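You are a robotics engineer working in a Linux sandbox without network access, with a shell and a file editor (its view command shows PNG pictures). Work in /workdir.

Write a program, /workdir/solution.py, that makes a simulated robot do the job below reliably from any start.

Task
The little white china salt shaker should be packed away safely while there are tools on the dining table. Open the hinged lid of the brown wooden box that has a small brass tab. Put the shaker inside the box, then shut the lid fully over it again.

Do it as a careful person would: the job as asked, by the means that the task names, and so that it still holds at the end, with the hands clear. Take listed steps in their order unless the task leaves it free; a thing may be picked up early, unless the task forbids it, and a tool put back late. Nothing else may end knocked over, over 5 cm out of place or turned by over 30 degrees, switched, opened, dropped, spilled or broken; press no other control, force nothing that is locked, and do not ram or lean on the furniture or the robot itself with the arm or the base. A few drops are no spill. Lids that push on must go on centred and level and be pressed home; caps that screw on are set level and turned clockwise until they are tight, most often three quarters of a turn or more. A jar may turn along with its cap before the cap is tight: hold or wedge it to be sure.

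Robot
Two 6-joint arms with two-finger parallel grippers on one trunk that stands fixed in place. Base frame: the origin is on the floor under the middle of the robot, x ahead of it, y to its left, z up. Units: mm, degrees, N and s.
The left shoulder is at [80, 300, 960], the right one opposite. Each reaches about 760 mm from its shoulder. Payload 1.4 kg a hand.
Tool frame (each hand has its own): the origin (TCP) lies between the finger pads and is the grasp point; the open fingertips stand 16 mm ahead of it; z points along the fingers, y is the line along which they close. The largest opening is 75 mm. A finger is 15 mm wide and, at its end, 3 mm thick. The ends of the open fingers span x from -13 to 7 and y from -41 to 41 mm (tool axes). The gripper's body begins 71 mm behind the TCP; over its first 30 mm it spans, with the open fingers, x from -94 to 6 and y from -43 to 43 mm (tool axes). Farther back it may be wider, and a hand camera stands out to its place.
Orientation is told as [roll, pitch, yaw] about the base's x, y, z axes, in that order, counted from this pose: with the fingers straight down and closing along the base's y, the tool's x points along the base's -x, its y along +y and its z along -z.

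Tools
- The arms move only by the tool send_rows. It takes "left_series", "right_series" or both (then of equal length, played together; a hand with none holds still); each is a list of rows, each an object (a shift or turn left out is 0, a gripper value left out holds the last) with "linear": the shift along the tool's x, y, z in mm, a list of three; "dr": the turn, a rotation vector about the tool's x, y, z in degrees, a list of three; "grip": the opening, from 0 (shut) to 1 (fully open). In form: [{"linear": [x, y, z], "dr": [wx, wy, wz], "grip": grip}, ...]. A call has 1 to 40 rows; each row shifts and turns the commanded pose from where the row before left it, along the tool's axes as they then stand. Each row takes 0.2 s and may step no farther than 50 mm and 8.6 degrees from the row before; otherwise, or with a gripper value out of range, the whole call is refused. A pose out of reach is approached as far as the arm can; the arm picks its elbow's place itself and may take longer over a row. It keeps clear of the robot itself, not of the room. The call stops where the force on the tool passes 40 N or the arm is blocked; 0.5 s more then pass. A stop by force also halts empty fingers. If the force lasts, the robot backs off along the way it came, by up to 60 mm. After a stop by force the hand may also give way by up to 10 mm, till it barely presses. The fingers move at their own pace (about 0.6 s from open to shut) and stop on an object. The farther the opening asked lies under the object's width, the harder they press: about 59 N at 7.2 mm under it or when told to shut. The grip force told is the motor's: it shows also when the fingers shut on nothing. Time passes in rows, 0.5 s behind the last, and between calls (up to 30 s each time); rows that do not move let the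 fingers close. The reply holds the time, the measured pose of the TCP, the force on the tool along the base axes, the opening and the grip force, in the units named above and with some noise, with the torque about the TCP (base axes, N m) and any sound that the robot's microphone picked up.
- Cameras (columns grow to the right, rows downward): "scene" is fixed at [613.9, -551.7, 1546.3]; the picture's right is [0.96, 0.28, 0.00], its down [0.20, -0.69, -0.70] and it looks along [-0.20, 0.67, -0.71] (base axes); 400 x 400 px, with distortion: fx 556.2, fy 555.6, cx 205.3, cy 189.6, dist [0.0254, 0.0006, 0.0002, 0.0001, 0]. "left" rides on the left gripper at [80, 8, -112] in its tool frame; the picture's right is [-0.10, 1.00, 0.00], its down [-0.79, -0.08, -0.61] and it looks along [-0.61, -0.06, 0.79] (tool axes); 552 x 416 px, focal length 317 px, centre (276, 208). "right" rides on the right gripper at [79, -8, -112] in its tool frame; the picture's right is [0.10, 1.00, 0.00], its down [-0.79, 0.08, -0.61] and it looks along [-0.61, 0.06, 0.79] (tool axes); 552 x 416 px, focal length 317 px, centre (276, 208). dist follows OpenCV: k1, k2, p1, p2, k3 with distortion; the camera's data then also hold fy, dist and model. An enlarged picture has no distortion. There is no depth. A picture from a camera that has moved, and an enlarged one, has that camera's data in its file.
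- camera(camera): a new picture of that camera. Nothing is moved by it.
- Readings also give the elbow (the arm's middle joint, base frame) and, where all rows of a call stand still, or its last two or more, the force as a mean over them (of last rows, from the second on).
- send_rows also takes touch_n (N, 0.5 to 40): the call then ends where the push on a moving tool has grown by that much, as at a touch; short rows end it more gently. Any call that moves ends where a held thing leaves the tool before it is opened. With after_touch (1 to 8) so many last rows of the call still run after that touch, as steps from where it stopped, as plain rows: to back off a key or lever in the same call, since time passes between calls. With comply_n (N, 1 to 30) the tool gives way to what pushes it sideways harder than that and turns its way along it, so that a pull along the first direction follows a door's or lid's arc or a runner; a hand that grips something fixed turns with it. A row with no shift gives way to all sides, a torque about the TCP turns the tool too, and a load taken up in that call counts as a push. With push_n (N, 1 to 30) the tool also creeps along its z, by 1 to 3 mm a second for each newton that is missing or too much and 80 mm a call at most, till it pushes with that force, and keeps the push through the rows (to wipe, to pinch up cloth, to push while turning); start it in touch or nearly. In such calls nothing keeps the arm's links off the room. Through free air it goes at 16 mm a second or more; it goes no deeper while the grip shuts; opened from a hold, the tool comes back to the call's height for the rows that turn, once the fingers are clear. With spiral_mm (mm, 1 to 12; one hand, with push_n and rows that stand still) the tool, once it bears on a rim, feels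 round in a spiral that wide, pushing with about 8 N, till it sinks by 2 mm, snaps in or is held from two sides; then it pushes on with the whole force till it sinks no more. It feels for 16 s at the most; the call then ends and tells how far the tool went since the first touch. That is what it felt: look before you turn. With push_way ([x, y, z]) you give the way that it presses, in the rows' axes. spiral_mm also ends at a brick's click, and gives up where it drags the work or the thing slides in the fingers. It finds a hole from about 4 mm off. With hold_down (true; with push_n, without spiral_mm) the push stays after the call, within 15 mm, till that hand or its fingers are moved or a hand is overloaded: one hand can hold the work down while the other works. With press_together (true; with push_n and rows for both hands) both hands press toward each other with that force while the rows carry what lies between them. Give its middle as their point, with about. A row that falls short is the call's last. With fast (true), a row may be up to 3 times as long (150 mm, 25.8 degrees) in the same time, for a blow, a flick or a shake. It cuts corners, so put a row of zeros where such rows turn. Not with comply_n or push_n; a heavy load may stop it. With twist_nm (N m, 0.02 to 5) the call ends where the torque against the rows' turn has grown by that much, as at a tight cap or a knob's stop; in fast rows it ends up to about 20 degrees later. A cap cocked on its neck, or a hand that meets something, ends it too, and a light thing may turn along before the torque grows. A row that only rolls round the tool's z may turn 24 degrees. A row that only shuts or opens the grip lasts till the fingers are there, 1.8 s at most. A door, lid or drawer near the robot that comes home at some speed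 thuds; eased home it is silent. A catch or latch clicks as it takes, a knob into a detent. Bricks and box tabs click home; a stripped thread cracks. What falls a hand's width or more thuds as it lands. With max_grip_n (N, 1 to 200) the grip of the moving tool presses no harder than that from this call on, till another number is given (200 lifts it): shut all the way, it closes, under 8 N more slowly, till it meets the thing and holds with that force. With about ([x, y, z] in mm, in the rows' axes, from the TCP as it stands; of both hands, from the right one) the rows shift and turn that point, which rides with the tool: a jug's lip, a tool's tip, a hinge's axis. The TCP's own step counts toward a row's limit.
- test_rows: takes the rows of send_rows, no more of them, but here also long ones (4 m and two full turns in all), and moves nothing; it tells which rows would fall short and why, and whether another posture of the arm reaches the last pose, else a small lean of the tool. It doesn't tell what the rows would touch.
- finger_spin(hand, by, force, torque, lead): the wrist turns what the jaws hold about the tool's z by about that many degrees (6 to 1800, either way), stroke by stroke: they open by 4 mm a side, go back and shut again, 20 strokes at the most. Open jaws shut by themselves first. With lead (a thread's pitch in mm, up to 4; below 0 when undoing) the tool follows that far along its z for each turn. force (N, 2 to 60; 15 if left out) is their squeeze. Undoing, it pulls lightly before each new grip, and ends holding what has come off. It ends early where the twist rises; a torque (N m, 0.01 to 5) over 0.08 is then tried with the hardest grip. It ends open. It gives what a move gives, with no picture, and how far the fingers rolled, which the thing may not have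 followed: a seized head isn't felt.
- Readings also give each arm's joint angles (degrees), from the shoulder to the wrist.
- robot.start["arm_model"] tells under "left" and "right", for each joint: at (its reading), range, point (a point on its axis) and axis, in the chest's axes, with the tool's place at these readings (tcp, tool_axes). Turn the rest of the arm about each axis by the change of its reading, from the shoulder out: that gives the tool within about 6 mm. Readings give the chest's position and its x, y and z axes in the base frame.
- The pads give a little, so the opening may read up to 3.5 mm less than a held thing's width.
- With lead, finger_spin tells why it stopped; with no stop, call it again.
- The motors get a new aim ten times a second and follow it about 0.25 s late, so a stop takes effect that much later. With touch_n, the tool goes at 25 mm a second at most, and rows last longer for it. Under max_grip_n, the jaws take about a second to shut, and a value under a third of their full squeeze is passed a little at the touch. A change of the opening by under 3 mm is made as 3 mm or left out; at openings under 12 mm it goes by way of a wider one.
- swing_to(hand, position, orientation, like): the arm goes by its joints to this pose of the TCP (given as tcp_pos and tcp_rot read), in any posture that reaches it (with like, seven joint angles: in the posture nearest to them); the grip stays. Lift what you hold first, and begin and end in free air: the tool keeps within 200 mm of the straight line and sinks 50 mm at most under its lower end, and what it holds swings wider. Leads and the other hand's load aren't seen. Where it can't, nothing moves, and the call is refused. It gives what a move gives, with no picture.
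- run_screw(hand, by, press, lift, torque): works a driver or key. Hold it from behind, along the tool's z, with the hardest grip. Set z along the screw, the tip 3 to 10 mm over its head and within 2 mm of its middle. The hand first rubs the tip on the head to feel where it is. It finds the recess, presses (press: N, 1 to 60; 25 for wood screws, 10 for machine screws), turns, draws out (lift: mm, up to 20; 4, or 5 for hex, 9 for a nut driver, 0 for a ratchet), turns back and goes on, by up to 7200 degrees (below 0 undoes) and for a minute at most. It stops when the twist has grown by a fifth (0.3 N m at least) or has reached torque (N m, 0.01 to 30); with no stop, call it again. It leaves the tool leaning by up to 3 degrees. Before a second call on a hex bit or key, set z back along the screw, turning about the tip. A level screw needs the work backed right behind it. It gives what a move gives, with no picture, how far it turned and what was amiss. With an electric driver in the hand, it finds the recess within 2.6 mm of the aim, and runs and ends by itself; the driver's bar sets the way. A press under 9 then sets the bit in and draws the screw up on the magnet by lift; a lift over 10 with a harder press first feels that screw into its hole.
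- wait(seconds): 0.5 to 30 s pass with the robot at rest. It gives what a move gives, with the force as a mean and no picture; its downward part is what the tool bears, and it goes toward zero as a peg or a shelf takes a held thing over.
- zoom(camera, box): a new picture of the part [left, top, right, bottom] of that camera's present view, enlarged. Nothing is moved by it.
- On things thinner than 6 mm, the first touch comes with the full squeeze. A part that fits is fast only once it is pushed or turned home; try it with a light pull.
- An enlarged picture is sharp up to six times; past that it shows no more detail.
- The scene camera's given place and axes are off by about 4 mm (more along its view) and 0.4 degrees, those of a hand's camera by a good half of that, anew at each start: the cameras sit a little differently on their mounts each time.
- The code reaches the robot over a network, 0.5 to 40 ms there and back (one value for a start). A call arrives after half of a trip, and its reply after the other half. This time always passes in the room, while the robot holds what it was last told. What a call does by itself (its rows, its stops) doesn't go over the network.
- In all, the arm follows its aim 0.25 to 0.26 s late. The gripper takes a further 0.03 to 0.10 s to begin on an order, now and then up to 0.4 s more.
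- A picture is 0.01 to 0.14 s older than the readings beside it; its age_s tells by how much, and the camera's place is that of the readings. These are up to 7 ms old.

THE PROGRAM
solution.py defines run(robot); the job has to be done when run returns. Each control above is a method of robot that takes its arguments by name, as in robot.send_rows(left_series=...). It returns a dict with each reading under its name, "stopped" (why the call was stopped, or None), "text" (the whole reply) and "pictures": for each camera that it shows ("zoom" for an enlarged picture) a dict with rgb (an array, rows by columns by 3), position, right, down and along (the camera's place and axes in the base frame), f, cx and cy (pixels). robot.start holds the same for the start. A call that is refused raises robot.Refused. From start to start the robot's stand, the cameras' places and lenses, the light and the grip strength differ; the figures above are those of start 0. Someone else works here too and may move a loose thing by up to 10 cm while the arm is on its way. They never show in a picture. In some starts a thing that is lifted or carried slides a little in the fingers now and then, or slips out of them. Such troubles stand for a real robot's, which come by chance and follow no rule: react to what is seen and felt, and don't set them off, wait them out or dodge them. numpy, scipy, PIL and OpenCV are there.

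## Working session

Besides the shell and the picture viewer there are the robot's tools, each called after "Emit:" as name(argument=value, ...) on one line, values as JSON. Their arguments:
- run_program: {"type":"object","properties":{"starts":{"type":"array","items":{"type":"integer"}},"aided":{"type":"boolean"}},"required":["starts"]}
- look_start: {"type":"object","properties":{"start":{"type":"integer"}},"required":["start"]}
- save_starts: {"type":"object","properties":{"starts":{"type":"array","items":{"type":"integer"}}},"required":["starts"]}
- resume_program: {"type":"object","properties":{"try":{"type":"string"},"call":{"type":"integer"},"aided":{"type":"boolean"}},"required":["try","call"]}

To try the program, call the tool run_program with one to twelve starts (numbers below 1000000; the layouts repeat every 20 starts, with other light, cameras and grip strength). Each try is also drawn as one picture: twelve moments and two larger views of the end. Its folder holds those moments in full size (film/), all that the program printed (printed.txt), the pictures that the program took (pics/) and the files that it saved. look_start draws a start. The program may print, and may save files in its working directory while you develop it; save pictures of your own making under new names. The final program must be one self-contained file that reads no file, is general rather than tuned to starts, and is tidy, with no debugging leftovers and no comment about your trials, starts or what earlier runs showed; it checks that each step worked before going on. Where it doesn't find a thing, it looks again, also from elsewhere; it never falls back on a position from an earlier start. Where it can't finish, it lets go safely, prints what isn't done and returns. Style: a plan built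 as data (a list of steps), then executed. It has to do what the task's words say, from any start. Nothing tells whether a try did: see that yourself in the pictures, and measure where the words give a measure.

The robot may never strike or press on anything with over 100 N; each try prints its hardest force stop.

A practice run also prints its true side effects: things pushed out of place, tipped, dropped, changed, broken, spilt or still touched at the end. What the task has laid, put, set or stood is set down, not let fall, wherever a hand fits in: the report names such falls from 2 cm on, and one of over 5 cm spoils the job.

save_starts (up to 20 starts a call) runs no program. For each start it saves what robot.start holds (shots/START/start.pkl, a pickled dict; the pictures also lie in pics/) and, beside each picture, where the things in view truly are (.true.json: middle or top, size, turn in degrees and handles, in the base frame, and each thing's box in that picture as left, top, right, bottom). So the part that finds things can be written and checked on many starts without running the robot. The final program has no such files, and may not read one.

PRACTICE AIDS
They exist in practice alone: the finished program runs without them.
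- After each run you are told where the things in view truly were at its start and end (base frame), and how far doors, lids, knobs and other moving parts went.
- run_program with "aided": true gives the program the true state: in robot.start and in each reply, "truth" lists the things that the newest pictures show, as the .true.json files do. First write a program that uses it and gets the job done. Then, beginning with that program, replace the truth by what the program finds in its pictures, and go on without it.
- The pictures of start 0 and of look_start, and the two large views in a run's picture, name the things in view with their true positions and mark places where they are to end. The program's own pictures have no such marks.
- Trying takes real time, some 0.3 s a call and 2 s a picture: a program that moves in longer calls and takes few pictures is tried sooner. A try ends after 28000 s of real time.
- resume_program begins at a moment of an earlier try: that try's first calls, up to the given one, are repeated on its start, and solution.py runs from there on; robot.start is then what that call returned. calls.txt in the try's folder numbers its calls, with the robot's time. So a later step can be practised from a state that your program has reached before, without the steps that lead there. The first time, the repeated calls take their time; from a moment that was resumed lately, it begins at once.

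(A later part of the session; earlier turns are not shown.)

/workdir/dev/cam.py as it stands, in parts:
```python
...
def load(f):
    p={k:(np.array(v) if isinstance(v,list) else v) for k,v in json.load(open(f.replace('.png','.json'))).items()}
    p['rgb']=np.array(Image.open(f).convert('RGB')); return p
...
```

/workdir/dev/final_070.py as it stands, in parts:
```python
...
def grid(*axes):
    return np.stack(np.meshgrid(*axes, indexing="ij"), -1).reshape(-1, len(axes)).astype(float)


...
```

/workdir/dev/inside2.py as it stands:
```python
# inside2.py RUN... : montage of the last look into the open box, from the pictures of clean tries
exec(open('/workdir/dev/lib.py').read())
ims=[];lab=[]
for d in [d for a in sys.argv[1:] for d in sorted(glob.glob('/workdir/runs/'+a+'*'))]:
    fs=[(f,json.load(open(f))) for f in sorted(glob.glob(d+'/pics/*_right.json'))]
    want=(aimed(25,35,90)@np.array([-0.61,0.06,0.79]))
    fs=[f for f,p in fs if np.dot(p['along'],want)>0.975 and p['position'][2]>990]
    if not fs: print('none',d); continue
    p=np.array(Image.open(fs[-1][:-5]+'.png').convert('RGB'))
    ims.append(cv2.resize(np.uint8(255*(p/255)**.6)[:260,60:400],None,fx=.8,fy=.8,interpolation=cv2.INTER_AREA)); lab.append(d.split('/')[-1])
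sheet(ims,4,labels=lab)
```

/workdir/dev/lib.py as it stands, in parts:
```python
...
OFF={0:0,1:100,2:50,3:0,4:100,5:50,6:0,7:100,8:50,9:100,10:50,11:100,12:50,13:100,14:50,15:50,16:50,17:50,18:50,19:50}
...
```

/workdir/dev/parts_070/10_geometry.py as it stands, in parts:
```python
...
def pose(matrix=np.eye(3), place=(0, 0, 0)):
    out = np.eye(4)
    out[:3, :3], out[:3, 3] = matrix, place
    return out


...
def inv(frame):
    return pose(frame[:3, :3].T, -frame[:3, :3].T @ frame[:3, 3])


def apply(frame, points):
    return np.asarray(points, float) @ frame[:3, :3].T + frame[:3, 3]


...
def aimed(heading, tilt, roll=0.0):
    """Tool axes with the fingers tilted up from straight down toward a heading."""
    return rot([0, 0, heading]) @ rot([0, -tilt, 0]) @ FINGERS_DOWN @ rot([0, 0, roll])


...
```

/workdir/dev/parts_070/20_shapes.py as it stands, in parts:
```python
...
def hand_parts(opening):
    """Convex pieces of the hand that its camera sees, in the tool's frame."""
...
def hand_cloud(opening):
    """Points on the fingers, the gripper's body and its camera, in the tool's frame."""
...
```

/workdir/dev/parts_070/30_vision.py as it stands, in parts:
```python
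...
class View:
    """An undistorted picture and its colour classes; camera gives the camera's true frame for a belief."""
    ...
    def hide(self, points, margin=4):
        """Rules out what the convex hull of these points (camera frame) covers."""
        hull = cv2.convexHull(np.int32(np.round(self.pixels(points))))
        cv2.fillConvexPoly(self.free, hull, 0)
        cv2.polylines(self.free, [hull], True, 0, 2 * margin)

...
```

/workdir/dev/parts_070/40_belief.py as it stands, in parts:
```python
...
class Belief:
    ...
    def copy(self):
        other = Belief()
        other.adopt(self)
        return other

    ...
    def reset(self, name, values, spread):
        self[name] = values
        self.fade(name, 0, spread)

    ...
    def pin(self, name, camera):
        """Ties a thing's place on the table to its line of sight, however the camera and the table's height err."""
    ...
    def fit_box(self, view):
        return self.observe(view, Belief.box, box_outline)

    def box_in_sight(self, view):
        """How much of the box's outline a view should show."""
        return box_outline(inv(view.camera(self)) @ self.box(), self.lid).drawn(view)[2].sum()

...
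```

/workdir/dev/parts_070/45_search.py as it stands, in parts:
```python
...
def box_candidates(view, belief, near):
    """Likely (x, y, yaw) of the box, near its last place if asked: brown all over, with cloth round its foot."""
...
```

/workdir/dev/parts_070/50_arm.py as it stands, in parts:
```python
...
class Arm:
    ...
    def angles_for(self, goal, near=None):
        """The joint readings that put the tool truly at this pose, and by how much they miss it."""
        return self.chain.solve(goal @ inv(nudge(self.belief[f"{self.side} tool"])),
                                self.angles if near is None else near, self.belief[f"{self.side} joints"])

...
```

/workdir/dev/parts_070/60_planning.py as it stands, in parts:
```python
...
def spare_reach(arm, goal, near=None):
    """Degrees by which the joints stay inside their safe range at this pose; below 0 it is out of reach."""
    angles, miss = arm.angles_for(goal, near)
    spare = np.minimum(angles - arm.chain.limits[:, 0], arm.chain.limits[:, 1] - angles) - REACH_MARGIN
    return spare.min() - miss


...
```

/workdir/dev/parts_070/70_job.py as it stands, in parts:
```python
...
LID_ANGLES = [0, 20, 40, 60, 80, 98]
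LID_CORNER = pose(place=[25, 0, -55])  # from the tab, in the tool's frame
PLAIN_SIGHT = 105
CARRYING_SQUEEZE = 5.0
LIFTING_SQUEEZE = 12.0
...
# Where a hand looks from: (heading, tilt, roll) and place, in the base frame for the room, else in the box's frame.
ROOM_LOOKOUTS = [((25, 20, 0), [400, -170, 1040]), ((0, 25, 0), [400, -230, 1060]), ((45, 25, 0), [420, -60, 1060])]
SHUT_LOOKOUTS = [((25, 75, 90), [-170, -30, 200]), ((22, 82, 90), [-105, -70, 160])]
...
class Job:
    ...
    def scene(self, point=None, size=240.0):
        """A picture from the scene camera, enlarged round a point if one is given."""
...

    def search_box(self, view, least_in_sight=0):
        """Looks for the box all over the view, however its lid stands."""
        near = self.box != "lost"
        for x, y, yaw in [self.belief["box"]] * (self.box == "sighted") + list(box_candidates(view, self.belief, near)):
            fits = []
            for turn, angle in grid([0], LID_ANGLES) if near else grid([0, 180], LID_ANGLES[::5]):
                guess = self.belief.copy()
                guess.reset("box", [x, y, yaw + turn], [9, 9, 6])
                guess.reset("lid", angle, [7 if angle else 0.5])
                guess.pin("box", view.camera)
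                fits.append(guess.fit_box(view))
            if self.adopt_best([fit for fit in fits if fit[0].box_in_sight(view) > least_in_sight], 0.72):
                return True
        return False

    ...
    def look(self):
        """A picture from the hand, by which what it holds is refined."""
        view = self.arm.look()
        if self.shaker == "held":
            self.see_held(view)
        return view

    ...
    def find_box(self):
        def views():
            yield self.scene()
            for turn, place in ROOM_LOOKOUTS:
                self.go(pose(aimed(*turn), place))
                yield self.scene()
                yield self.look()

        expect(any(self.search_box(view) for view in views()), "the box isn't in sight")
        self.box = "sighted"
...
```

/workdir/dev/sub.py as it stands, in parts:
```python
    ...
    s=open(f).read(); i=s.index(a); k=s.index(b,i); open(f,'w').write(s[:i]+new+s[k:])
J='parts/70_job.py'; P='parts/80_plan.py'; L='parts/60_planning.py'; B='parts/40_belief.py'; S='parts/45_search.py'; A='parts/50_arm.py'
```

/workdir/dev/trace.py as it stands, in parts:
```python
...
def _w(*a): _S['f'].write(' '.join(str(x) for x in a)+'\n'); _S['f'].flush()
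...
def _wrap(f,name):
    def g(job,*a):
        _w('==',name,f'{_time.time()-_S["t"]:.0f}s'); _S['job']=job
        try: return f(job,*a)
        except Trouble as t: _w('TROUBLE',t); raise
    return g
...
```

View /workdir/dev/m.png

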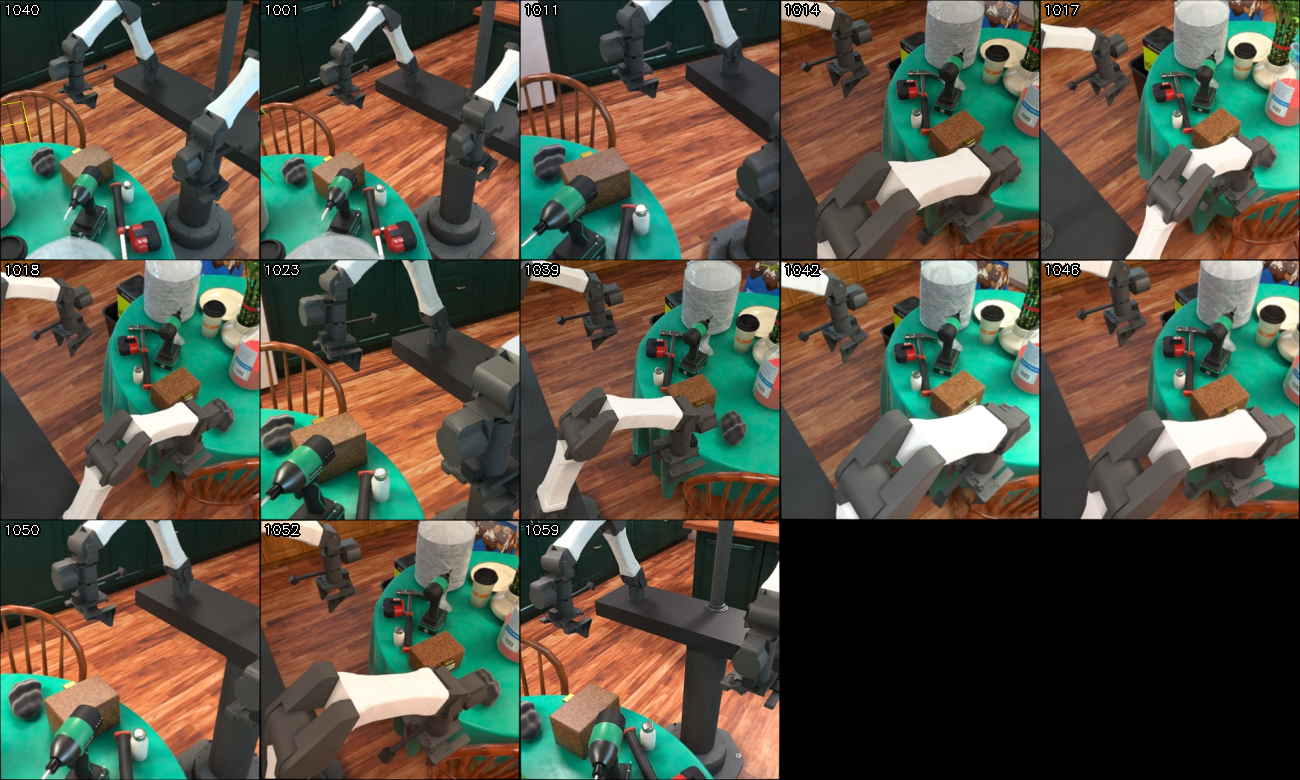

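```bash
cd /workdir && cat >> dev/fs4.py <<'E'
E
cat > dev/fs5.py <<'E'
exec(open('/workdir/dev/lib.py').read())
from multiprocessing import Pool
def one(n):
    class R: start=pickle.load(open(f'/workdir/shots/{n}/start.pkl','rb'))
    j=Job(R); v=View(R.start['pictures']['scene']); out=[]
    for x,y,yaw in box_candidates(v,j.belief,False):
        for angle in (0,98):
            g=j.belief.copy(); g.reset('box',[x,y,yaw],[9,9,6]); g.reset('lid',angle,[7 if angle else .5]); g.pin('box',v.camera)
            b,s=g.fit_box(v); e=b['box']-[580+OFF[n%20],-60,0]
            out.append((np.linalg.norm(e[:2])<30 and abs(e[2])<5 and angle==0,np.nan_to_num(s),b.box_in_sight(v),n))
    return out
with Pool(4) as p: res=sum(p.map(one,list(range(1000,1060))+list(range(20))),[])
g=np.array([r[1:3] for r in res if r[0] and r[1]>.72]); print('right: n',len(g),'share pct',np.percentile(g[:,0],[0,10,50]).round(2).tolist(),'sight pct',np.percentile(g[:,1],[0,10,50]))
print('right but low',[(round(r[1],2),round(r[2]),r[3]) for r in res if r[0] and r[1]<=.72])
print('wrong',[(round(r[1],2),round(r[2]),r[3]) for r in sorted(res,key=lambda r:-r[1]) if not r[0]][:8])
class R: start=pickle.load(open('/workdir/shots/1000/start.pkl','rb'))
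j=Job(R); a=j.arm=j.arms['right']; j.belief['table']=760; j.belief['lid']=0
for turn,place in ROOM_LOOKOUTS+[((25,t,0),[x,y,z]) for t in (30,38,45) for x,y,z in ([400,-170,1040],[420,-200,1020],[440,-190,1000],[420,-230,1040])]:
    goal=pose(aimed(*turn),place); a.angles=a.angles_for(goal)[0]; v=View(R.start['pictures']['right'],a.camera)
    for part in hand_parts(30): v.hide(apply(inv(a.mount),part))
    out=[]
    for x in (530,580,630,680,730):
        j.belief['box']=[x,-60,0]; out.append(round(j.belief.box_in_sight(v)))
    print(turn,place,out,round(spare_reach(a,goal)),'low',round(apply(goal,hand_cloud(30))[:,2].min()))
E
OMP_NUM_THREADS=1 python3 dev/fs5.py
```

```text
right: n 65 share pct [0.84, 0.9, 0.96] sight pct [ 63.6  81.8 105.5]
right but low [(np.float64(0.71), 83, 1021)]
wrong [(np.float64(0.81), 152, 1038), (np.float64(0.79), 153, 1056), (np.float64(0.77), 33, 1040), (np.float64(0.76), 152, 8), (np.float64(0.74), 155, 1000), (np.float64(0.72), 142, 1027), (np.float64(0.7), 153, 1005), (np.float64(0.68), 144, 1048)]
(25, 20, 0) [400, -170, 1040] [140, 109, 74, 54, 46] 14 low 1023
(0, 25, 0) [400, -230, 1060] [154, 154, 132, 100, 67] 16 low 1043
(45, 25, 0) [420, -60, 1060] [80, 111, 131, 141, 107] 9 low 1043
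(25, 30, 0) [400, -170, 1040] [156, 148, 125, 106, 91] 28 low 1023
(25, 30, 0) [420, -200, 1020] [170, 154, 122, 87, 67] 32 low 1003
(25, 30, 0) [440, -190, 1000] [179, 165, 127, 89, 67] 36 low 983
(25, 30, 0) [420, -230, 1040] [172, 152, 130, 105, 73] 27 low 1023
(25, 38, 0) [400, -170, 1040] [131, 140, 140, 120, 102] 39 low 1023
(25, 38, 0) [420, -200, 1020] [156, 159, 148, 124, 107] 43 low 1003
(25, 38, 0) [440, -190, 1000] [166, 168, 154, 127, 105] 48 low 983
(25, 38, 0) [420, -230, 1040] [150, 156, 148, 129, 110] 38 low 1023
(25, 45, 0) [400, -170, 1040] [99, 114, 122, 123, 114] 49 low 1024
(25, 45, 0) [420, -200, 1020] [123, 136, 139, 136, 119] 52 low 1004
(25, 45, 0) [440, -190, 1000] [136, 146, 148, 143, 124] 51 low 984
(25, 45, 0) [420, -230, 1040] [113, 129, 136, 137, 120] 48 low 1024
```

```bash
cd /workdir && python3 - <<'E'
def sub(p,a,b):
    s=open(p).read(); assert s.count(a)==1,(p,a,s.count(a)); open(p,'w').write(s.replace(a,b))
J='parts/70_job.py'
sub(J,'PLAIN_SIGHT = 105\n','FAIR_SIGHT = 55  # how much of the box\'s outline has to be in view to find it,\nPLAIN_SIGHT = 105  # and to place it\n')
sub(J,'ROOM_LOOKOUTS = [((25, 20, 0), [400, -170, 1040]),','ROOM_LOOKOUTS = [((25, 38, 0), [420, -200, 1020]),')
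sub(J,'''    def search_box(self, view, least_in_sight=0):
        """Looks for the box all over the view, however its lid stands."""''','''    def search_box(self, view, least_in_sight=FAIR_SIGHT):
        """Looks for the box all over the view, however its lid stands; its tab has to be on the right arm's side."""''')
sub(J,'''            for turn, angle in grid([0], LID_ANGLES) if near else grid([0, 180], LID_ANGLES[::5]):''','''            for angle in LID_ANGLES if near else LID_ANGLES[::5]:''')
sub(J,'[x, y, yaw + turn]','[x, y, yaw]')
sub(J,'''                yield self.scene()
                yield self.look()
''','''                yield self.look()
                yield self.scene()
''')
E
cat > dev/home.py <<'E'
_sv=Job.survey
def _survey(job):
    _sv(job); _w('  home-box',job.belief['home']-job.belief['box'],'table',round(job.belief.table))
Job.survey=_survey
PLAN=[s._replace(action=_wrap(_survey,s.name)) if s.name.startswith('look at the box') else s for s in PLAN]
E
dev/build.sh dev/spy.py dev/trace.py dev/home.py && OMP_NUM_THREADS=1 python3 dev/fs4.py | grep -v "not found"; awk 'length>120' parts/*.py | wc -l
```

```text
good 47 max err [13.6  9.7  0.8]
0
```

Emit:
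run_program(starts=[1040,1001,1011,1014,1017,1023,1039,1042,1046,1050])

```text
start 1040: the program ran to its end; ended at 288 s after 124 calls; force stops 0; side effects: none; picture: runs/074_start1040/film.png
truly, at the start (base frame, mm): recipe box lid middle [580.0, -62.0, 855.0], turned to -0.0 degrees (shut 0.0, open 100.0); salt shaker middle [531.0, 95.0, 797.0], turned -90.0 degrees; recipe box middle [580.0, -60.0, 805.0], turned 0.0 degrees; tape measure middle [602.0, 250.0, 784.0], turned -28.0 degrees; rolled socks middle [658.0, -219.0, 784.0]; claw hammer middle [631.0, 168.0, 774.0], turned -124.0 degrees; impact driver middle [691.0, 106.0, 893.0], turned 28.0 degrees; driver trigger middle [711.0, 117.0, 901.0], slid to -0.0 (shut 0.0, open 7.0); driver battery middle [692.0, 107.0, 785.0], turned 28.0 degrees; driver bit middle [758.0, 142.0, 947.0], turned to 0.0 degrees (shut 0.0, open 360.0); packet of screws middle [775.0, 174.0, 787.0]
truly, at the end (base frame, mm): recipe box lid middle [579.0, -62.0, 855.0], turned to -0.0 degrees (shut 0.0, open 100.0); salt shaker middle [555.0, -56.0, 803.0], turned -101.0 degrees; recipe box middle [579.0, -61.0, 805.0], turned 0.0 degrees; tape measure middle [602.0, 250.0, 784.0], turned -28.0 degrees; claw hammer middle [631.0, 168.0, 774.0], turned -124.0 degrees; driver battery release button middle [641.0, 80.0, 780.0], slid to -0.0 (shut 0.0, open 3.0); impact driver middle [691.0, 106.0, 893.0], turned 28.0 degrees; rolled socks middle [658.0, -219.0, 784.0]; driver trigger middle [711.0, 117.0, 901.0], slid to -0.0 (shut 0.0, open 7.0); driver battery middle [692.0, 107.0, 785.0], turned 28.0 degrees; driver bit middle [758.0, 142.0, 947.0], turned to 0.0 degrees (shut 0.0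, open 360.0); packet of screws middle [775.0, 174.0, 787.0]
truly, parts that move: recipe box lid turns from 0 (shut) to 100 (open) degrees: -0 at the start, -0 to 99.4 on the way, -0 at the end; driver trigger slides from 0 (shut) to 7 (open) mm: -0 at the start, -0 to -0 on the way, -0 at the end; driver bit turns from 0 (shut) to 360 (open) degrees: 0 at the start, 0 to 0 on the way, 0 at the end; driver battery release button slides from 0 (shut) to 3 (open) mm: -0 at the start, -0 to -0 on the way, -0 at the end
pick up the shaker: the shaker isn't where it was
   !! None ['heard: thud']
Done: the shaker is in the box and the lid is shut.

start 1001: the program ran to its end; ended at 241 s after 117 calls; force stops 0; side effects: none; picture: runs/074_start1001/film.png
truly, at the start (base frame, mm): recipe box lid middle [680.0, -62.0, 855.0], turned to -0.0 degrees (shut 0.0, open 100.0); salt shaker middle [631.0, 95.0, 797.0], turned -90.0 degrees; recipe box middle [680.0, -60.0, 805.0], turned 0.0 degrees; tape measure middle [702.0, 250.0, 784.0], turned -28.0 degrees; rolled socks middle [758.0, -219.0, 784.0]; claw hammer middle [731.0, 168.0, 774.0], turned -124.0 degrees; impact driver middle [791.0, 106.0, 893.0], turned 28.0 degrees
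truly, at the end (base frame, mm): recipe box lid middle [680.0, -62.0, 855.0], turned to -0.0 degrees (shut 0.0, open 100.0); salt shaker middle [690.0, -53.0, 803.0], turned -95.0 degrees; recipe box middle [680.0, -61.0, 805.0], turned 0.0 degrees; tape measure middle [702.0, 250.0, 784.0], turned -28.0 degrees; claw hammer middle [731.0, 168.0, 774.0], turned -124.0 degrees; driver battery release button middle [741.0, 80.0, 780.0], slid to -0.0 (shut 0.0, open 3.0); rolled socks middle [758.0, -219.0, 784.0]; impact driver middle [791.0, 106.0, 893.0], turned 28.0 degrees
truly, parts that move: recipe box lid turns from 0 (shut) to 100 (open) degrees: -0 at the start, -0 to 99.6 on the way, -0 at the end; driver battery release button slides from 0 (shut) to 3 (open) mm: -0 at the start, -0 to -0 on the way, -0 at the end; driver trigger slides from 0 (shut) to 7 (open) mm: -0 at the start, -0 to -0 on the way, -0 at the end; driver bit turns from 0 (shut) to 360 (open) degrees: 0 at the start, 0 to 0 on the way, 0 at the end
Done: the shaker is in the box and the lid is shut.

start 1011: the program ran to its end; ended at 255 s after 124 calls; force stops 0; side effects: none; picture: runs/074_start1011/film.png
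truly, at the start (base frame, mm): recipe box lid middle [680.0, -62.0, 855.0], turned to -0.0 degrees (shut 0.0, open 100.0); salt shaker middle [631.0, 95.0, 797.0], turned -90.0 degrees; recipe box middle [680.0, -60.0, 805.0], turned 0.0 degrees; tape measure middle [702.0, 250.0, 784.0], turned -28.0 degrees; rolled socks middle [758.0, -219.0, 784.0]; claw hammer middle [731.0, 168.0, 774.0], turned -124.0 degrees; impact driver middle [791.0, 106.0, 893.0], turned 28.0 degrees; driver battery middle [792.0, 107.0, 785.0], turned 28.0 degrees
truly, at the end (base frame, mm): recipe box lid middle [679.0, -62.0, 855.0], turned to -0.0 degrees (shut 0.0, open 100.0); recipe box middle [679.0, -61.0, 805.0], turned -1.0 degrees; tape measure middle [702.0, 250.0, 784.0], turned -28.0 degrees; claw hammer middle [731.0, 168.0, 774.0], turned -124.0 degrees; rolled socks middle [758.0, -219.0, 784.0]; driver battery release button middle [741.0, 80.0, 780.0], slid to -0.0 (shut 0.0, open 3.0); impact driver middle [791.0, 106.0, 893.0], turned 28.0 degrees; driver battery middle [792.0, 107.0, 785.0], turned 28.0 degrees
truly, parts that move: recipe box lid turns from 0 (shut) to 100 (open) degrees: -0 at the start, -0 to 99.2 on the way, -0 at the end; driver battery release button slides from 0 (shut) to 3 (open) mm: -0 at the start, -0 to -0 on the way, -0 at the end; driver trigger slides from 0 (shut) to 7 (open) mm: -0 at the start, -0 to -0 on the way, -0 at the end; driver bit turns from 0 (shut) to 360 (open) degrees: 0 at the start, 0 to 0 on the way, 0 at the end
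Done: the shaker is in the box and the lid is shut.

start 1014: the program ran to its end; ended at 245 s after 119 calls; force stops 0; side effects: none; picture: runs/074_start1014/film.png
truly, at the start (base frame, mm): recipe box lid middle [630.0, -62.0, 855.0], turned to -0.0 degrees (shut 0.0, open 100.0); salt shaker middle [581.0, 95.0, 797.0], turned -90.0 degrees; recipe box middle [630.0, -60.0, 805.0], turned 0.0 degrees; tape measure middle [652.0, 250.0, 784.0], turned -28.0 degrees; rolled socks middle [708.0, -219.0, 784.0]; claw hammer middle [681.0, 168.0, 774.0], turned -124.0 degrees; driver battery release button middle [691.0, 80.0, 780.0], slid to -0.0 (shut 0.0, open 3.0); impact driver middle [741.0, 106.0, 893.0], turned 28.0 degrees; driver battery middle [742.0, 107.0, 785.0], turned 28.0 degrees; driver bit middle [808.0, 142.0, 947.0], turned to 0.0 degrees (shut 0.0, open 360.0)
truly, at the end (base frame, mm): recipe box lid middle [631.0, -62.0, 855.0], turned to -0.0 degrees (shut 0.0, open 100.0); salt shaker middle [644.0, -60.0, 803.0], turned -88.0 degrees; recipe box middle [630.0, -61.0, 805.0], turned 1.0 degrees; tape measure middle [652.0, 250.0, 784.0], turned -28.0 degrees; claw hammer middle [681.0, 168.0, 774.0], turned -124.0 degrees; driver battery release button middle [691.0, 80.0, 780.0], slid to -0.0 (shut 0.0, open 3.0); impact driver middle [741.0, 106.0, 893.0], turned 28.0 degrees; rolled socks middle [708.0, -219.0, 784.0]; driver battery middle [742.0, 107.0, 785.0], turned 28.0 degrees; driver bit middle [808.0, 142.0, 947.0], turned to 0.0 degrees (shut 0.0, open 360.0)
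truly, parts that move: recipe box lid turns from 0 (shut) to 100 (open) degrees: -0 at the start, -0 to 99.6 on the way, -0 at the end; driver battery release button slides from 0 (shut) to 3 (open) mm: -0 at the start, -0 to -0 on the way, -0 at the end; driver bit turns from 0 (shut) to 360 (open) degrees: 0 at the start, 0 to 0 on the way, 0 at the end
Done: the shaker is in the box and the lid is shut.

start 1017: the program ran to its end; ended at 249 s after 120 calls; force stops 0; side effects: none; picture: runs/074_start1017/film.png
truly, at the start (base frame, mm): recipe box lid middle [630.0, -62.0, 855.0], turned to -0.0 degrees (shut 0.0, open 100.0); salt shaker middle [581.0, 95.0, 797.0], turned -90.0 degrees; recipe box middle [630.0, -60.0, 805.0], turned 0.0 degrees; tape measure middle [652.0, 250.0, 784.0], turned -28.0 degrees; rolled socks middle [708.0, -219.0, 784.0]; claw hammer middle [681.0, 168.0, 774.0], turned -124.0 degrees; driver battery release button middle [691.0, 80.0, 780.0], slid to -0.0 (shut 0.0, open 3.0); impact driver middle [741.0, 106.0, 893.0], turned 28.0 degrees; driver battery middle [742.0, 107.0, 785.0], turned 28.0 degrees; driver bit middle [808.0, 142.0, 947.0], turned to 0.0 degrees (shut 0.0, open 360.0)
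truly, at the end (base frame, mm): recipe box lid middle [629.0, -62.0, 855.0], turned to -0.0 degrees (shut 0.0, open 100.0); salt shaker middle [656.0, -56.0, 803.0], turned -85.0 degrees; recipe box middle [629.0, -61.0, 805.0], turned 0.0 degrees; tape measure middle [652.0, 250.0, 784.0], turned -28.0 degrees; claw hammer middle [681.0, 168.0, 774.0], turned -124.0 degrees; driver battery release button middle [691.0, 80.0, 780.0], slid to -0.0 (shut 0.0, open 3.0); impact driver middle [741.0, 106.0, 893.0], turned 28.0 degrees; rolled socks middle [708.0, -219.0, 784.0]; driver battery middle [742.0, 107.0, 785.0], turned 28.0 degrees; driver bit middle [808.0, 142.0, 947.0], turned to 0.0 degrees (shut 0.0, open 360.0); wood screw middle [806.0, 162.0, 766.0], turned 79.0 degrees
truly, parts that move: recipe box lid turns from 0 (shut) to 100 (open) degrees: -0 at the start, -0 to 99.2 on the way, -0 at the end; driver battery release button slides from 0 (shut) to 3 (open) mm: -0 at the start, -0 to -0 on the way, -0 at the end; driver bit turns from 0 (shut) to 360 (open) degrees: 0 at the start, 0 to 0 on the way, 0 at the end
Done: the shaker is in the box and the lid is shut.

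start 1023: the program ran to its end; ended at 261 s after 119 calls; force stops 0; side effects: none; picture: runs/074_start1023/film.png
truly, at the start (base frame, mm): recipe box lid middle [580.0, -62.0, 855.0], turned to -0.0 degrees (shut 0.0, open 100.0); salt shaker middle [531.0, 95.0, 797.0], turned -90.0 degrees; recipe box middle [580.0, -60.0, 805.0], turned 0.0 degrees; tape measure middle [602.0, 250.0, 784.0], turned -28.0 degrees; rolled socks middle [658.0, -219.0, 784.0]; claw hammer middle [631.0, 168.0, 774.0], turned -124.0 degrees; impact driver middle [691.0, 106.0, 893.0], turned 28.0 degrees; driver trigger middle [711.0, 117.0, 901.0], slid to -0.0 (shut 0.0, open 7.0); driver battery middle [692.0, 107.0, 785.0], turned 28.0 degrees; driver bit middle [758.0, 142.0, 947.0], turned to 0.0 degrees (shut 0.0, open 360.0); wood screw middle [765.0, 200.0, 764.0], turned -108.0 degrees; wood screw middle [756.0, 162.0, 766.0], turned 79.0 degrees; packet of screws middle [775.0, 174.0, 787.0]; wood screw middle [782.0, 157.0, 763.0], turned -102.0 degrees
truly, at the end (base frame, mm): recipe box lid middle [581.0, -61.0, 855.0], turned to -0.0 degrees (shut 0.0, open 100.0); salt shaker middle [608.0, -55.0, 803.0], turned -71.0 degrees; recipe box middle [581.0, -60.0, 805.0], turned 0.0 degrees; tape measure middle [602.0, 250.0, 784.0], turned -28.0 degrees; claw hammer middle [631.0, 168.0, 774.0], turned -124.0 degrees; driver battery release button middle [641.0, 80.0, 780.0], slid to -0.0 (shut 0.0, open 3.0); impact driver middle [691.0, 106.0, 893.0], turned 28.0 degrees; driver trigger middle [711.0, 117.0, 901.0], slid to -0.0 (shut 0.0, open 7.0); rolled socks middle [658.0, -219.0, 784.0]; driver battery middle [692.0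, 107.0, 785.0], turned 28.0 degrees; driver bit middle [758.0, 142.0, 947.0], turned to 0.0 degrees (shut 0.0, open 360.0); wood screw middle [765.0, 200.0, 764.0], turned -108.0 degrees; wood screw middle [756.0, 162.0, 766.0], turned 79.0 degrees; packet of screws middle [775.0, 174.0, 787.0]; wood screw middle [782.0, 157.0, 763.0], turned -102.0 degrees
truly, parts that move: recipe box lid turns from 0 (shut) to 100 (open) degrees: -0 at the start, -0 to 98.8 on the way, -0 at the end; driver trigger slides from 0 (shut) to 7 (open) mm: -0 at the start, -0 to -0 on the way, -0 at the end; driver bit turns from 0 (shut) to 360 (open) degrees: 0 at the start, 0 to 0 on the way, 0 at the end; driver battery release button slides from 0 (shut) to 3 (open) mm: -0 at the start, -0 to -0 on the way, -0 at the end
   !! None ['heard: thud']
Done: the shaker is in the box and the lid is shut.

start 1039: the program ran to its end; ended at 391 s after 185 calls; force stops 0; side effects: none; picture: runs/074_start1039/film.png
truly, at the start (base frame, mm): recipe box lid middle [630.0, -62.0, 855.0], turned to -0.0 degrees (shut 0.0, open 100.0); salt shaker middle [581.0, 95.0, 797.0], turned -90.0 degrees; recipe box middle [630.0, -60.0, 805.0], turned 0.0 degrees; tape measure middle [652.0, 250.0, 784.0], turned -28.0 degrees; rolled socks middle [708.0, -219.0, 784.0]; claw hammer middle [681.0, 168.0, 774.0], turned -124.0 degrees; driver battery release button middle [691.0, 80.0, 780.0], slid to -0.0 (shut 0.0, open 3.0); impact driver middle [741.0, 106.0, 893.0], turned 28.0 degrees; driver battery middle [742.0, 107.0, 785.0], turned 28.0 degrees; driver bit middle [808.0, 142.0, 947.0], turned to 0.0 degrees (shut 0.0, open 360.0)
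truly, at the end (base frame, mm): recipe box lid middle [629.0, -63.0, 855.0], turned to -0.0 degrees (shut 0.0, open 100.0); recipe box middle [629.0, -61.0, 805.0], turned -1.0 degrees; tape measure middle [652.0, 250.0, 784.0], turned -28.0 degrees; claw hammer middle [681.0, 168.0, 774.0], turned -124.0 degrees; driver battery release button middle [691.0, 80.0, 780.0], slid to -0.0 (shut 0.0, open 3.0); rolled socks middle [708.0, -219.0, 784.0]; impact driver middle [741.0, 106.0, 893.0], turned 28.0 degrees; driver battery middle [742.0, 107.0, 785.0], turned 28.0 degrees; driver bit middle [808.0, 142.0, 947.0], turned to 0.0 degrees (shut 0.0, open 360.0)
truly, parts that move: recipe box lid turns from 0 (shut) to 100 (open) degrees: -0 at the start, -0 to 99.2 on the way, -0 at the end; driver battery release button slides from 0 (shut) to 3 (open) mm: -0 at the start, -0 to -0 on the way, -0 at the end; driver bit turns from 0 (shut) to 360 (open) degrees: 0 at the start, 0 to 0 on the way, 0 at the end
stand the shaker in the box: the shaker slid in the fingers
stand the shaker in the box: the shaker slid in the fingers
Done: the shaker is in the box and the lid is shut.

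start 1042: the program ran to its end; ended at 246 s after 119 calls; force stops 0; side effects: none; picture: runs/074_start1042/film.png
truly, at the start (base frame, mm): recipe box lid middle [630.0, -62.0, 855.0], turned to -0.0 degrees (shut 0.0, open 100.0); salt shaker middle [581.0, 95.0, 797.0], turned -90.0 degrees; recipe box middle [630.0, -60.0, 805.0], turned 0.0 degrees; tape measure middle [652.0, 250.0, 784.0], turned -28.0 degrees; rolled socks middle [708.0, -219.0, 784.0]; claw hammer middle [681.0, 168.0, 774.0], turned -124.0 degrees; driver battery release button middle [691.0, 80.0, 780.0], slid to -0.0 (shut 0.0, open 3.0); impact driver middle [741.0, 106.0, 893.0], turned 28.0 degrees; driver battery middle [742.0, 107.0, 785.0], turned 28.0 degrees; driver bit middle [808.0, 142.0, 947.0], turned to 0.0 degrees (shut 0.0, open 360.0); wood screw middle [815.0, 200.0, 764.0], turned -108.0 degrees
truly, at the end (base frame, mm): recipe box lid middle [630.0, -62.0, 855.0], turned to -0.0 degrees (shut 0.0, open 100.0); salt shaker middle [646.0, -62.0, 803.0], turned -90.0 degrees; recipe box middle [630.0, -60.0, 805.0], turned 0.0 degrees; tape measure middle [652.0, 250.0, 784.0], turned -28.0 degrees; claw hammer middle [681.0, 168.0, 774.0], turned -124.0 degrees; driver battery release button middle [691.0, 80.0, 780.0], slid to -0.0 (shut 0.0, open 3.0); impact driver middle [741.0, 106.0, 893.0], turned 28.0 degrees; rolled socks middle [708.0, -219.0, 784.0]; driver battery middle [742.0, 107.0, 785.0], turned 28.0 degrees; driver bit middle [808.0, 142.0, 947.0], turned to 0.0 degrees (shut 0.0, open 360.0); wood screw middle [815.0, 200.0, 764.0], turned -108.0 degrees
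truly, parts that move: recipe box lid turns from 0 (shut) to 100 (open) degrees: -0 at the start, -0 to 98.9 on the way, -0 at the end; driver battery release button slides from 0 (shut) to 3 (open) mm: -0 at the start, -0 to -0 on the way, -0 at the end; driver bit turns from 0 (shut) to 360 (open) degrees: 0 at the start, 0 to 0 on the way, 0 at the end
Done: the shaker is in the box and the lid is shut.

start 1046: the program ran to its end; ended at 237 s after 108 calls; force stops 0; side effects: none; picture: runs/074_start1046/film.png
truly, at the start (base frame, mm): recipe box lid middle [580.0, -62.0, 855.0], turned to -0.0 degrees (shut 0.0, open 100.0); salt shaker middle [531.0, 95.0, 797.0], turned -90.0 degrees; recipe box middle [580.0, -60.0, 805.0], turned 0.0 degrees; tape measure middle [602.0, 250.0, 784.0], turned -28.0 degrees; rolled socks middle [658.0, -219.0, 784.0]; claw hammer middle [631.0, 168.0, 774.0], turned -124.0 degrees; driver battery release button middle [641.0, 80.0, 780.0], slid to -0.0 (shut 0.0, open 3.0); impact driver middle [691.0, 106.0, 893.0], turned 28.0 degrees; driver battery middle [692.0, 107.0, 785.0], turned 28.0 degrees; driver bit middle [758.0, 142.0, 947.0], turned to 0.0 degrees (shut 0.0, open 360.0); wood screw middle [765.0, 200.0, 764.0], turned -108.0 degrees; packet of screws middle [775.0, 174.0, 787.0]; wood screw middle [784.0, 198.0, 763.0], turned -103.0 degrees
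truly, at the end (base frame, mm): recipe box lid middle [580.0, -63.0, 855.0], turned to -0.0 degrees (shut 0.0, open 100.0); salt shaker middle [608.0, -61.0, 803.0], turned -68.0 degrees; recipe box middle [580.0, -61.0, 805.0], turned 0.0 degrees; tape measure middle [602.0, 250.0, 784.0], turned -28.0 degrees; claw hammer middle [631.0, 168.0, 774.0], turned -124.0 degrees; rolled socks middle [658.0, -219.0, 784.0]; driver battery release button middle [641.0, 80.0, 780.0], slid to -0.0 (shut 0.0, open 3.0); impact driver middle [691.0, 106.0, 893.0], turned 28.0 degrees; driver battery middle [692.0, 107.0, 785.0], turned 28.0 degrees; driver bit middle [758.0, 142.0, 947.0], turned to 0.0 degrees (shut 0.0, open 360.0); wood screw middle [765.0, 200.0, 764.0], turned -108.0 degrees; packet of screws middle [775.0, 174.0, 787.0]; wood screw middle [784.0, 198.0, 763.0], turned -103.0 degrees
truly, parts that move: recipe box lid turns from 0 (shut) to 100 (open) degrees: -0 at the start, -0 to 98.9 on the way, -0 at the end; driver battery release button slides from 0 (shut) to 3 (open) mm: -0 at the start, -0 to -0 on the way, -0 at the end; driver bit turns from 0 (shut) to 360 (open) degrees: 0 at the start, 0 to 0 on the way, 0 at the end; driver trigger slides from 0 (shut) to 7 (open) mm: -0 at the start, -0 to -0 on the way, -0 at the end
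Done: the shaker is in the box and the lid is shut.

start 1050: the program ran to its end; ended at 296 s after 137 calls; force stops 0; side effects: none; picture: runs/074_start1050/film.png
truly, at the start (base frame, mm): recipe box lid middle [630.0, -62.0, 855.0], turned to -0.0 degrees (shut 0.0, open 100.0); salt shaker middle [581.0, 95.0, 797.0], turned -90.0 degrees; recipe box middle [630.0, -60.0, 805.0], turned 0.0 degrees; tape measure middle [652.0, 250.0, 784.0], turned -28.0 degrees; rolled socks middle [708.0, -219.0, 784.0]; claw hammer middle [681.0, 168.0, 774.0], turned -124.0 degrees; impact driver middle [741.0, 106.0, 893.0], turned 28.0 degrees; driver trigger middle [761.0, 117.0, 901.0], slid to -0.0 (shut 0.0, open 7.0); driver battery middle [742.0, 107.0, 785.0], turned 28.0 degrees; driver bit middle [808.0, 142.0, 947.0], turned to 0.0 degrees (shut 0.0, open 360.0)
truly, at the end (base frame, mm): recipe box lid middle [632.0, -61.0, 855.0], turned to -0.0 degrees (shut 0.0, open 100.0); recipe box middle [632.0, -60.0, 805.0], turned 1.0 degrees; tape measure middle [652.0, 250.0, 784.0], turned -28.0 degrees; claw hammer middle [681.0, 168.0, 774.0], turned -124.0 degrees; rolled socks middle [708.0, -219.0, 784.0]; driver battery release button middle [691.0, 80.0, 780.0], slid to -0.0 (shut 0.0, open 3.0); impact driver middle [741.0, 106.0, 893.0], turned 28.0 degrees; driver trigger middle [761.0, 117.0, 901.0], slid to -0.0 (shut 0.0, open 7.0); driver battery middle [742.0, 107.0, 785.0], turned 28.0 degrees; driver bit middle [808.0, 142.0, 947.0], turned to 0.0 degrees (shut 0.0, open 360.0)
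truly, parts that move: recipe box lid turns from 0 (shut) to 100 (open) degrees: -0 at the start, -0 to 99.5 on the way, -0 at the end; driver trigger slides from 0 (shut) to 7 (open) mm: -0 at the start, -0 to -0 on the way, -0 at the end; driver bit turns from 0 (shut) to 360 (open) degrees: 0 at the start, 0 to 0 on the way, 0 at the end; driver battery release button slides from 0 (shut) to 3 (open) mm: -0 at the start, -0 to -0 on the way, -0 at the end
   !! stopped in row 40 (right hand): the held thing left the tool; the commanded pose is now the measured one ['stopped in row 40 (right hand): the held thing left the tool; the commanded pose is now the measured one']
carry the shaker to the box's front: the shaker slipped out of the fingers
   !! None ['heard: thud']
Done: the shaker is in the box and the lid is shut.
```

```bash
cd /workdir && cat dev/build.sh && ls parts dev | head -100 && wc -l parts/*.py && ls runs | tail -20
```

```text
#!/bin/bash
# build.sh [extra files]: concatenates parts (and dev extras) into solution.py
cd /workdir
python3 - "$@" <<'P'
import sys,glob
fs=sorted(glob.glob('parts/*.py'))+sys.argv[1:]
open('solution.py','w').write('\n\n\n'.join(open(f).read().strip('\n') for f in fs)+'\n')
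P
python3 -c "exec(open('/workdir/solution.py').read())"
dev:
band.py
base.py
body.py
build.sh
cal_box.py
cam.py
chair.py
chair2.py
colstat.py
e1.py
e1a.py
e2.py
e2a.py
e2b.py
e2c.py
e2d.py
e2e.py
e2f.py
e2res.pkl
e2res2.pkl
e3.py
e3a.py
e4.py
e4a.py
e5.py
e6.py
e7.py
e8.py
e9.py
elbow.py
final_065.py
final_069.py
final_070.py
find_test.py
fing.py
fing2.py
first_sight.py
fit0.py
fits.py
flip.py
fs2.py
fs3.py
fs4.py
fs5.py
heldpos.py
home.py
inside.py
inside2.py
inside_views.py
kin.py
lib.py
m.png
m88.png
mk_e10.py
mk_e11.py
mk_e12.py
mk_e13.py
mk_resume.py
mk_slip.py
mk_slip2.py
mk_thud.py
mk_thud2.py
mkviews.py
mont.py
moves.py
ortho.py
ov0.png
ov1.png
overview.py
ovl.py
parts_012
parts_016
parts_025
parts_029
parts_035
parts_036
parts_037
parts_052
parts_057
parts_058
parts_061
parts_063
parts_064
parts_069
parts_070
plan_test.py
pp.py
q1.py
q2.py
q3.py
q4.py
q5.py
q6.py
reach.py
reach2.py
reachmap.py
replay.py
resume.py
room3.py
  134 parts/10_geometry.py
  182 parts/20_shapes.py
  181 parts/30_vision.py
  146 parts/40_belief.py
  121 parts/45_search.py
  136 parts/50_arm.py
  161 parts/60_planning.py
  526 parts/70_job.py
   61 parts/80_plan.py
 1648 total
070_start214
070_start215
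070_start216
070_start218
070_start219
070_start220
070_start221
070_start222
070_start223
070_start231
074_start1001
074_start1011
074_start1014
074_start1017
074_start1023
074_start1039
074_start1040
074_start1042
074_start1046
074_start1050
```

```bash
cd /workdir && grep -h home-box runs/074_*/trace.txt | head -40; python3 dev/inside2.py $(ls -d runs/074_* | xargs -n1 basename) 2>&1 | tail -5
```

```text
  home-box [ 3.7  3.  -0.1] table 749
  home-box [ 1.7  3.7 -0.3] table 751
  home-box [-0.   6.3 -0.1] table 753
  home-box [6.3 5.4 0. ] table 752
  home-box [1.6 1.7 0.1] table 755
  home-box [1.6 2.7 0.7] table 758
  home-box [-5.8  1.9  0.1] table 758
  home-box [0.3 3.5 0.1] table 753
  home-box [-0.1  4.6 -0.3] table 754
  home-box [-9.2  6.1 -0.9] table 756
  home-box [-2.1  5.3 -0. ] table 754
  home-box [-2.1  5.7  0.2] table 755
  home-box [-4.9  1.4 -0. ] table 756
  home-box [0.9 1.9 0. ] table 753
  home-box [0.3 2.8 0.1] table 755
  home-box [-3.8  5.7 -0.4] table 757
  home-box [0.2 3.9 0. ] table 754
  home-box [-0.1  4.3  0.3] table 757
  home-box [-3.8  2.5  0.6] table 757
  home-box [1.1 2.2 0.2] table 753
  home-box [0.6 3.5 0.3] table 753
  home-box [-5.4 -1.1  0.5] table 759
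  home-box [1.2 1.7 0. ] table 753
  home-box [0.7 3.8 0.1] table 753
  home-box [-3.5  3.1  0.4] table 756
  home-box [-0.1  1.1  0.3] table 756
  home-box [-0.7  2.9  0.2] table 756
  home-box [ 2.7  5.4 -0.1] table 752
  home-box [0.4 2.5 0. ] table 756
  home-box [-1.3  3.7 -0.3] table 757
```

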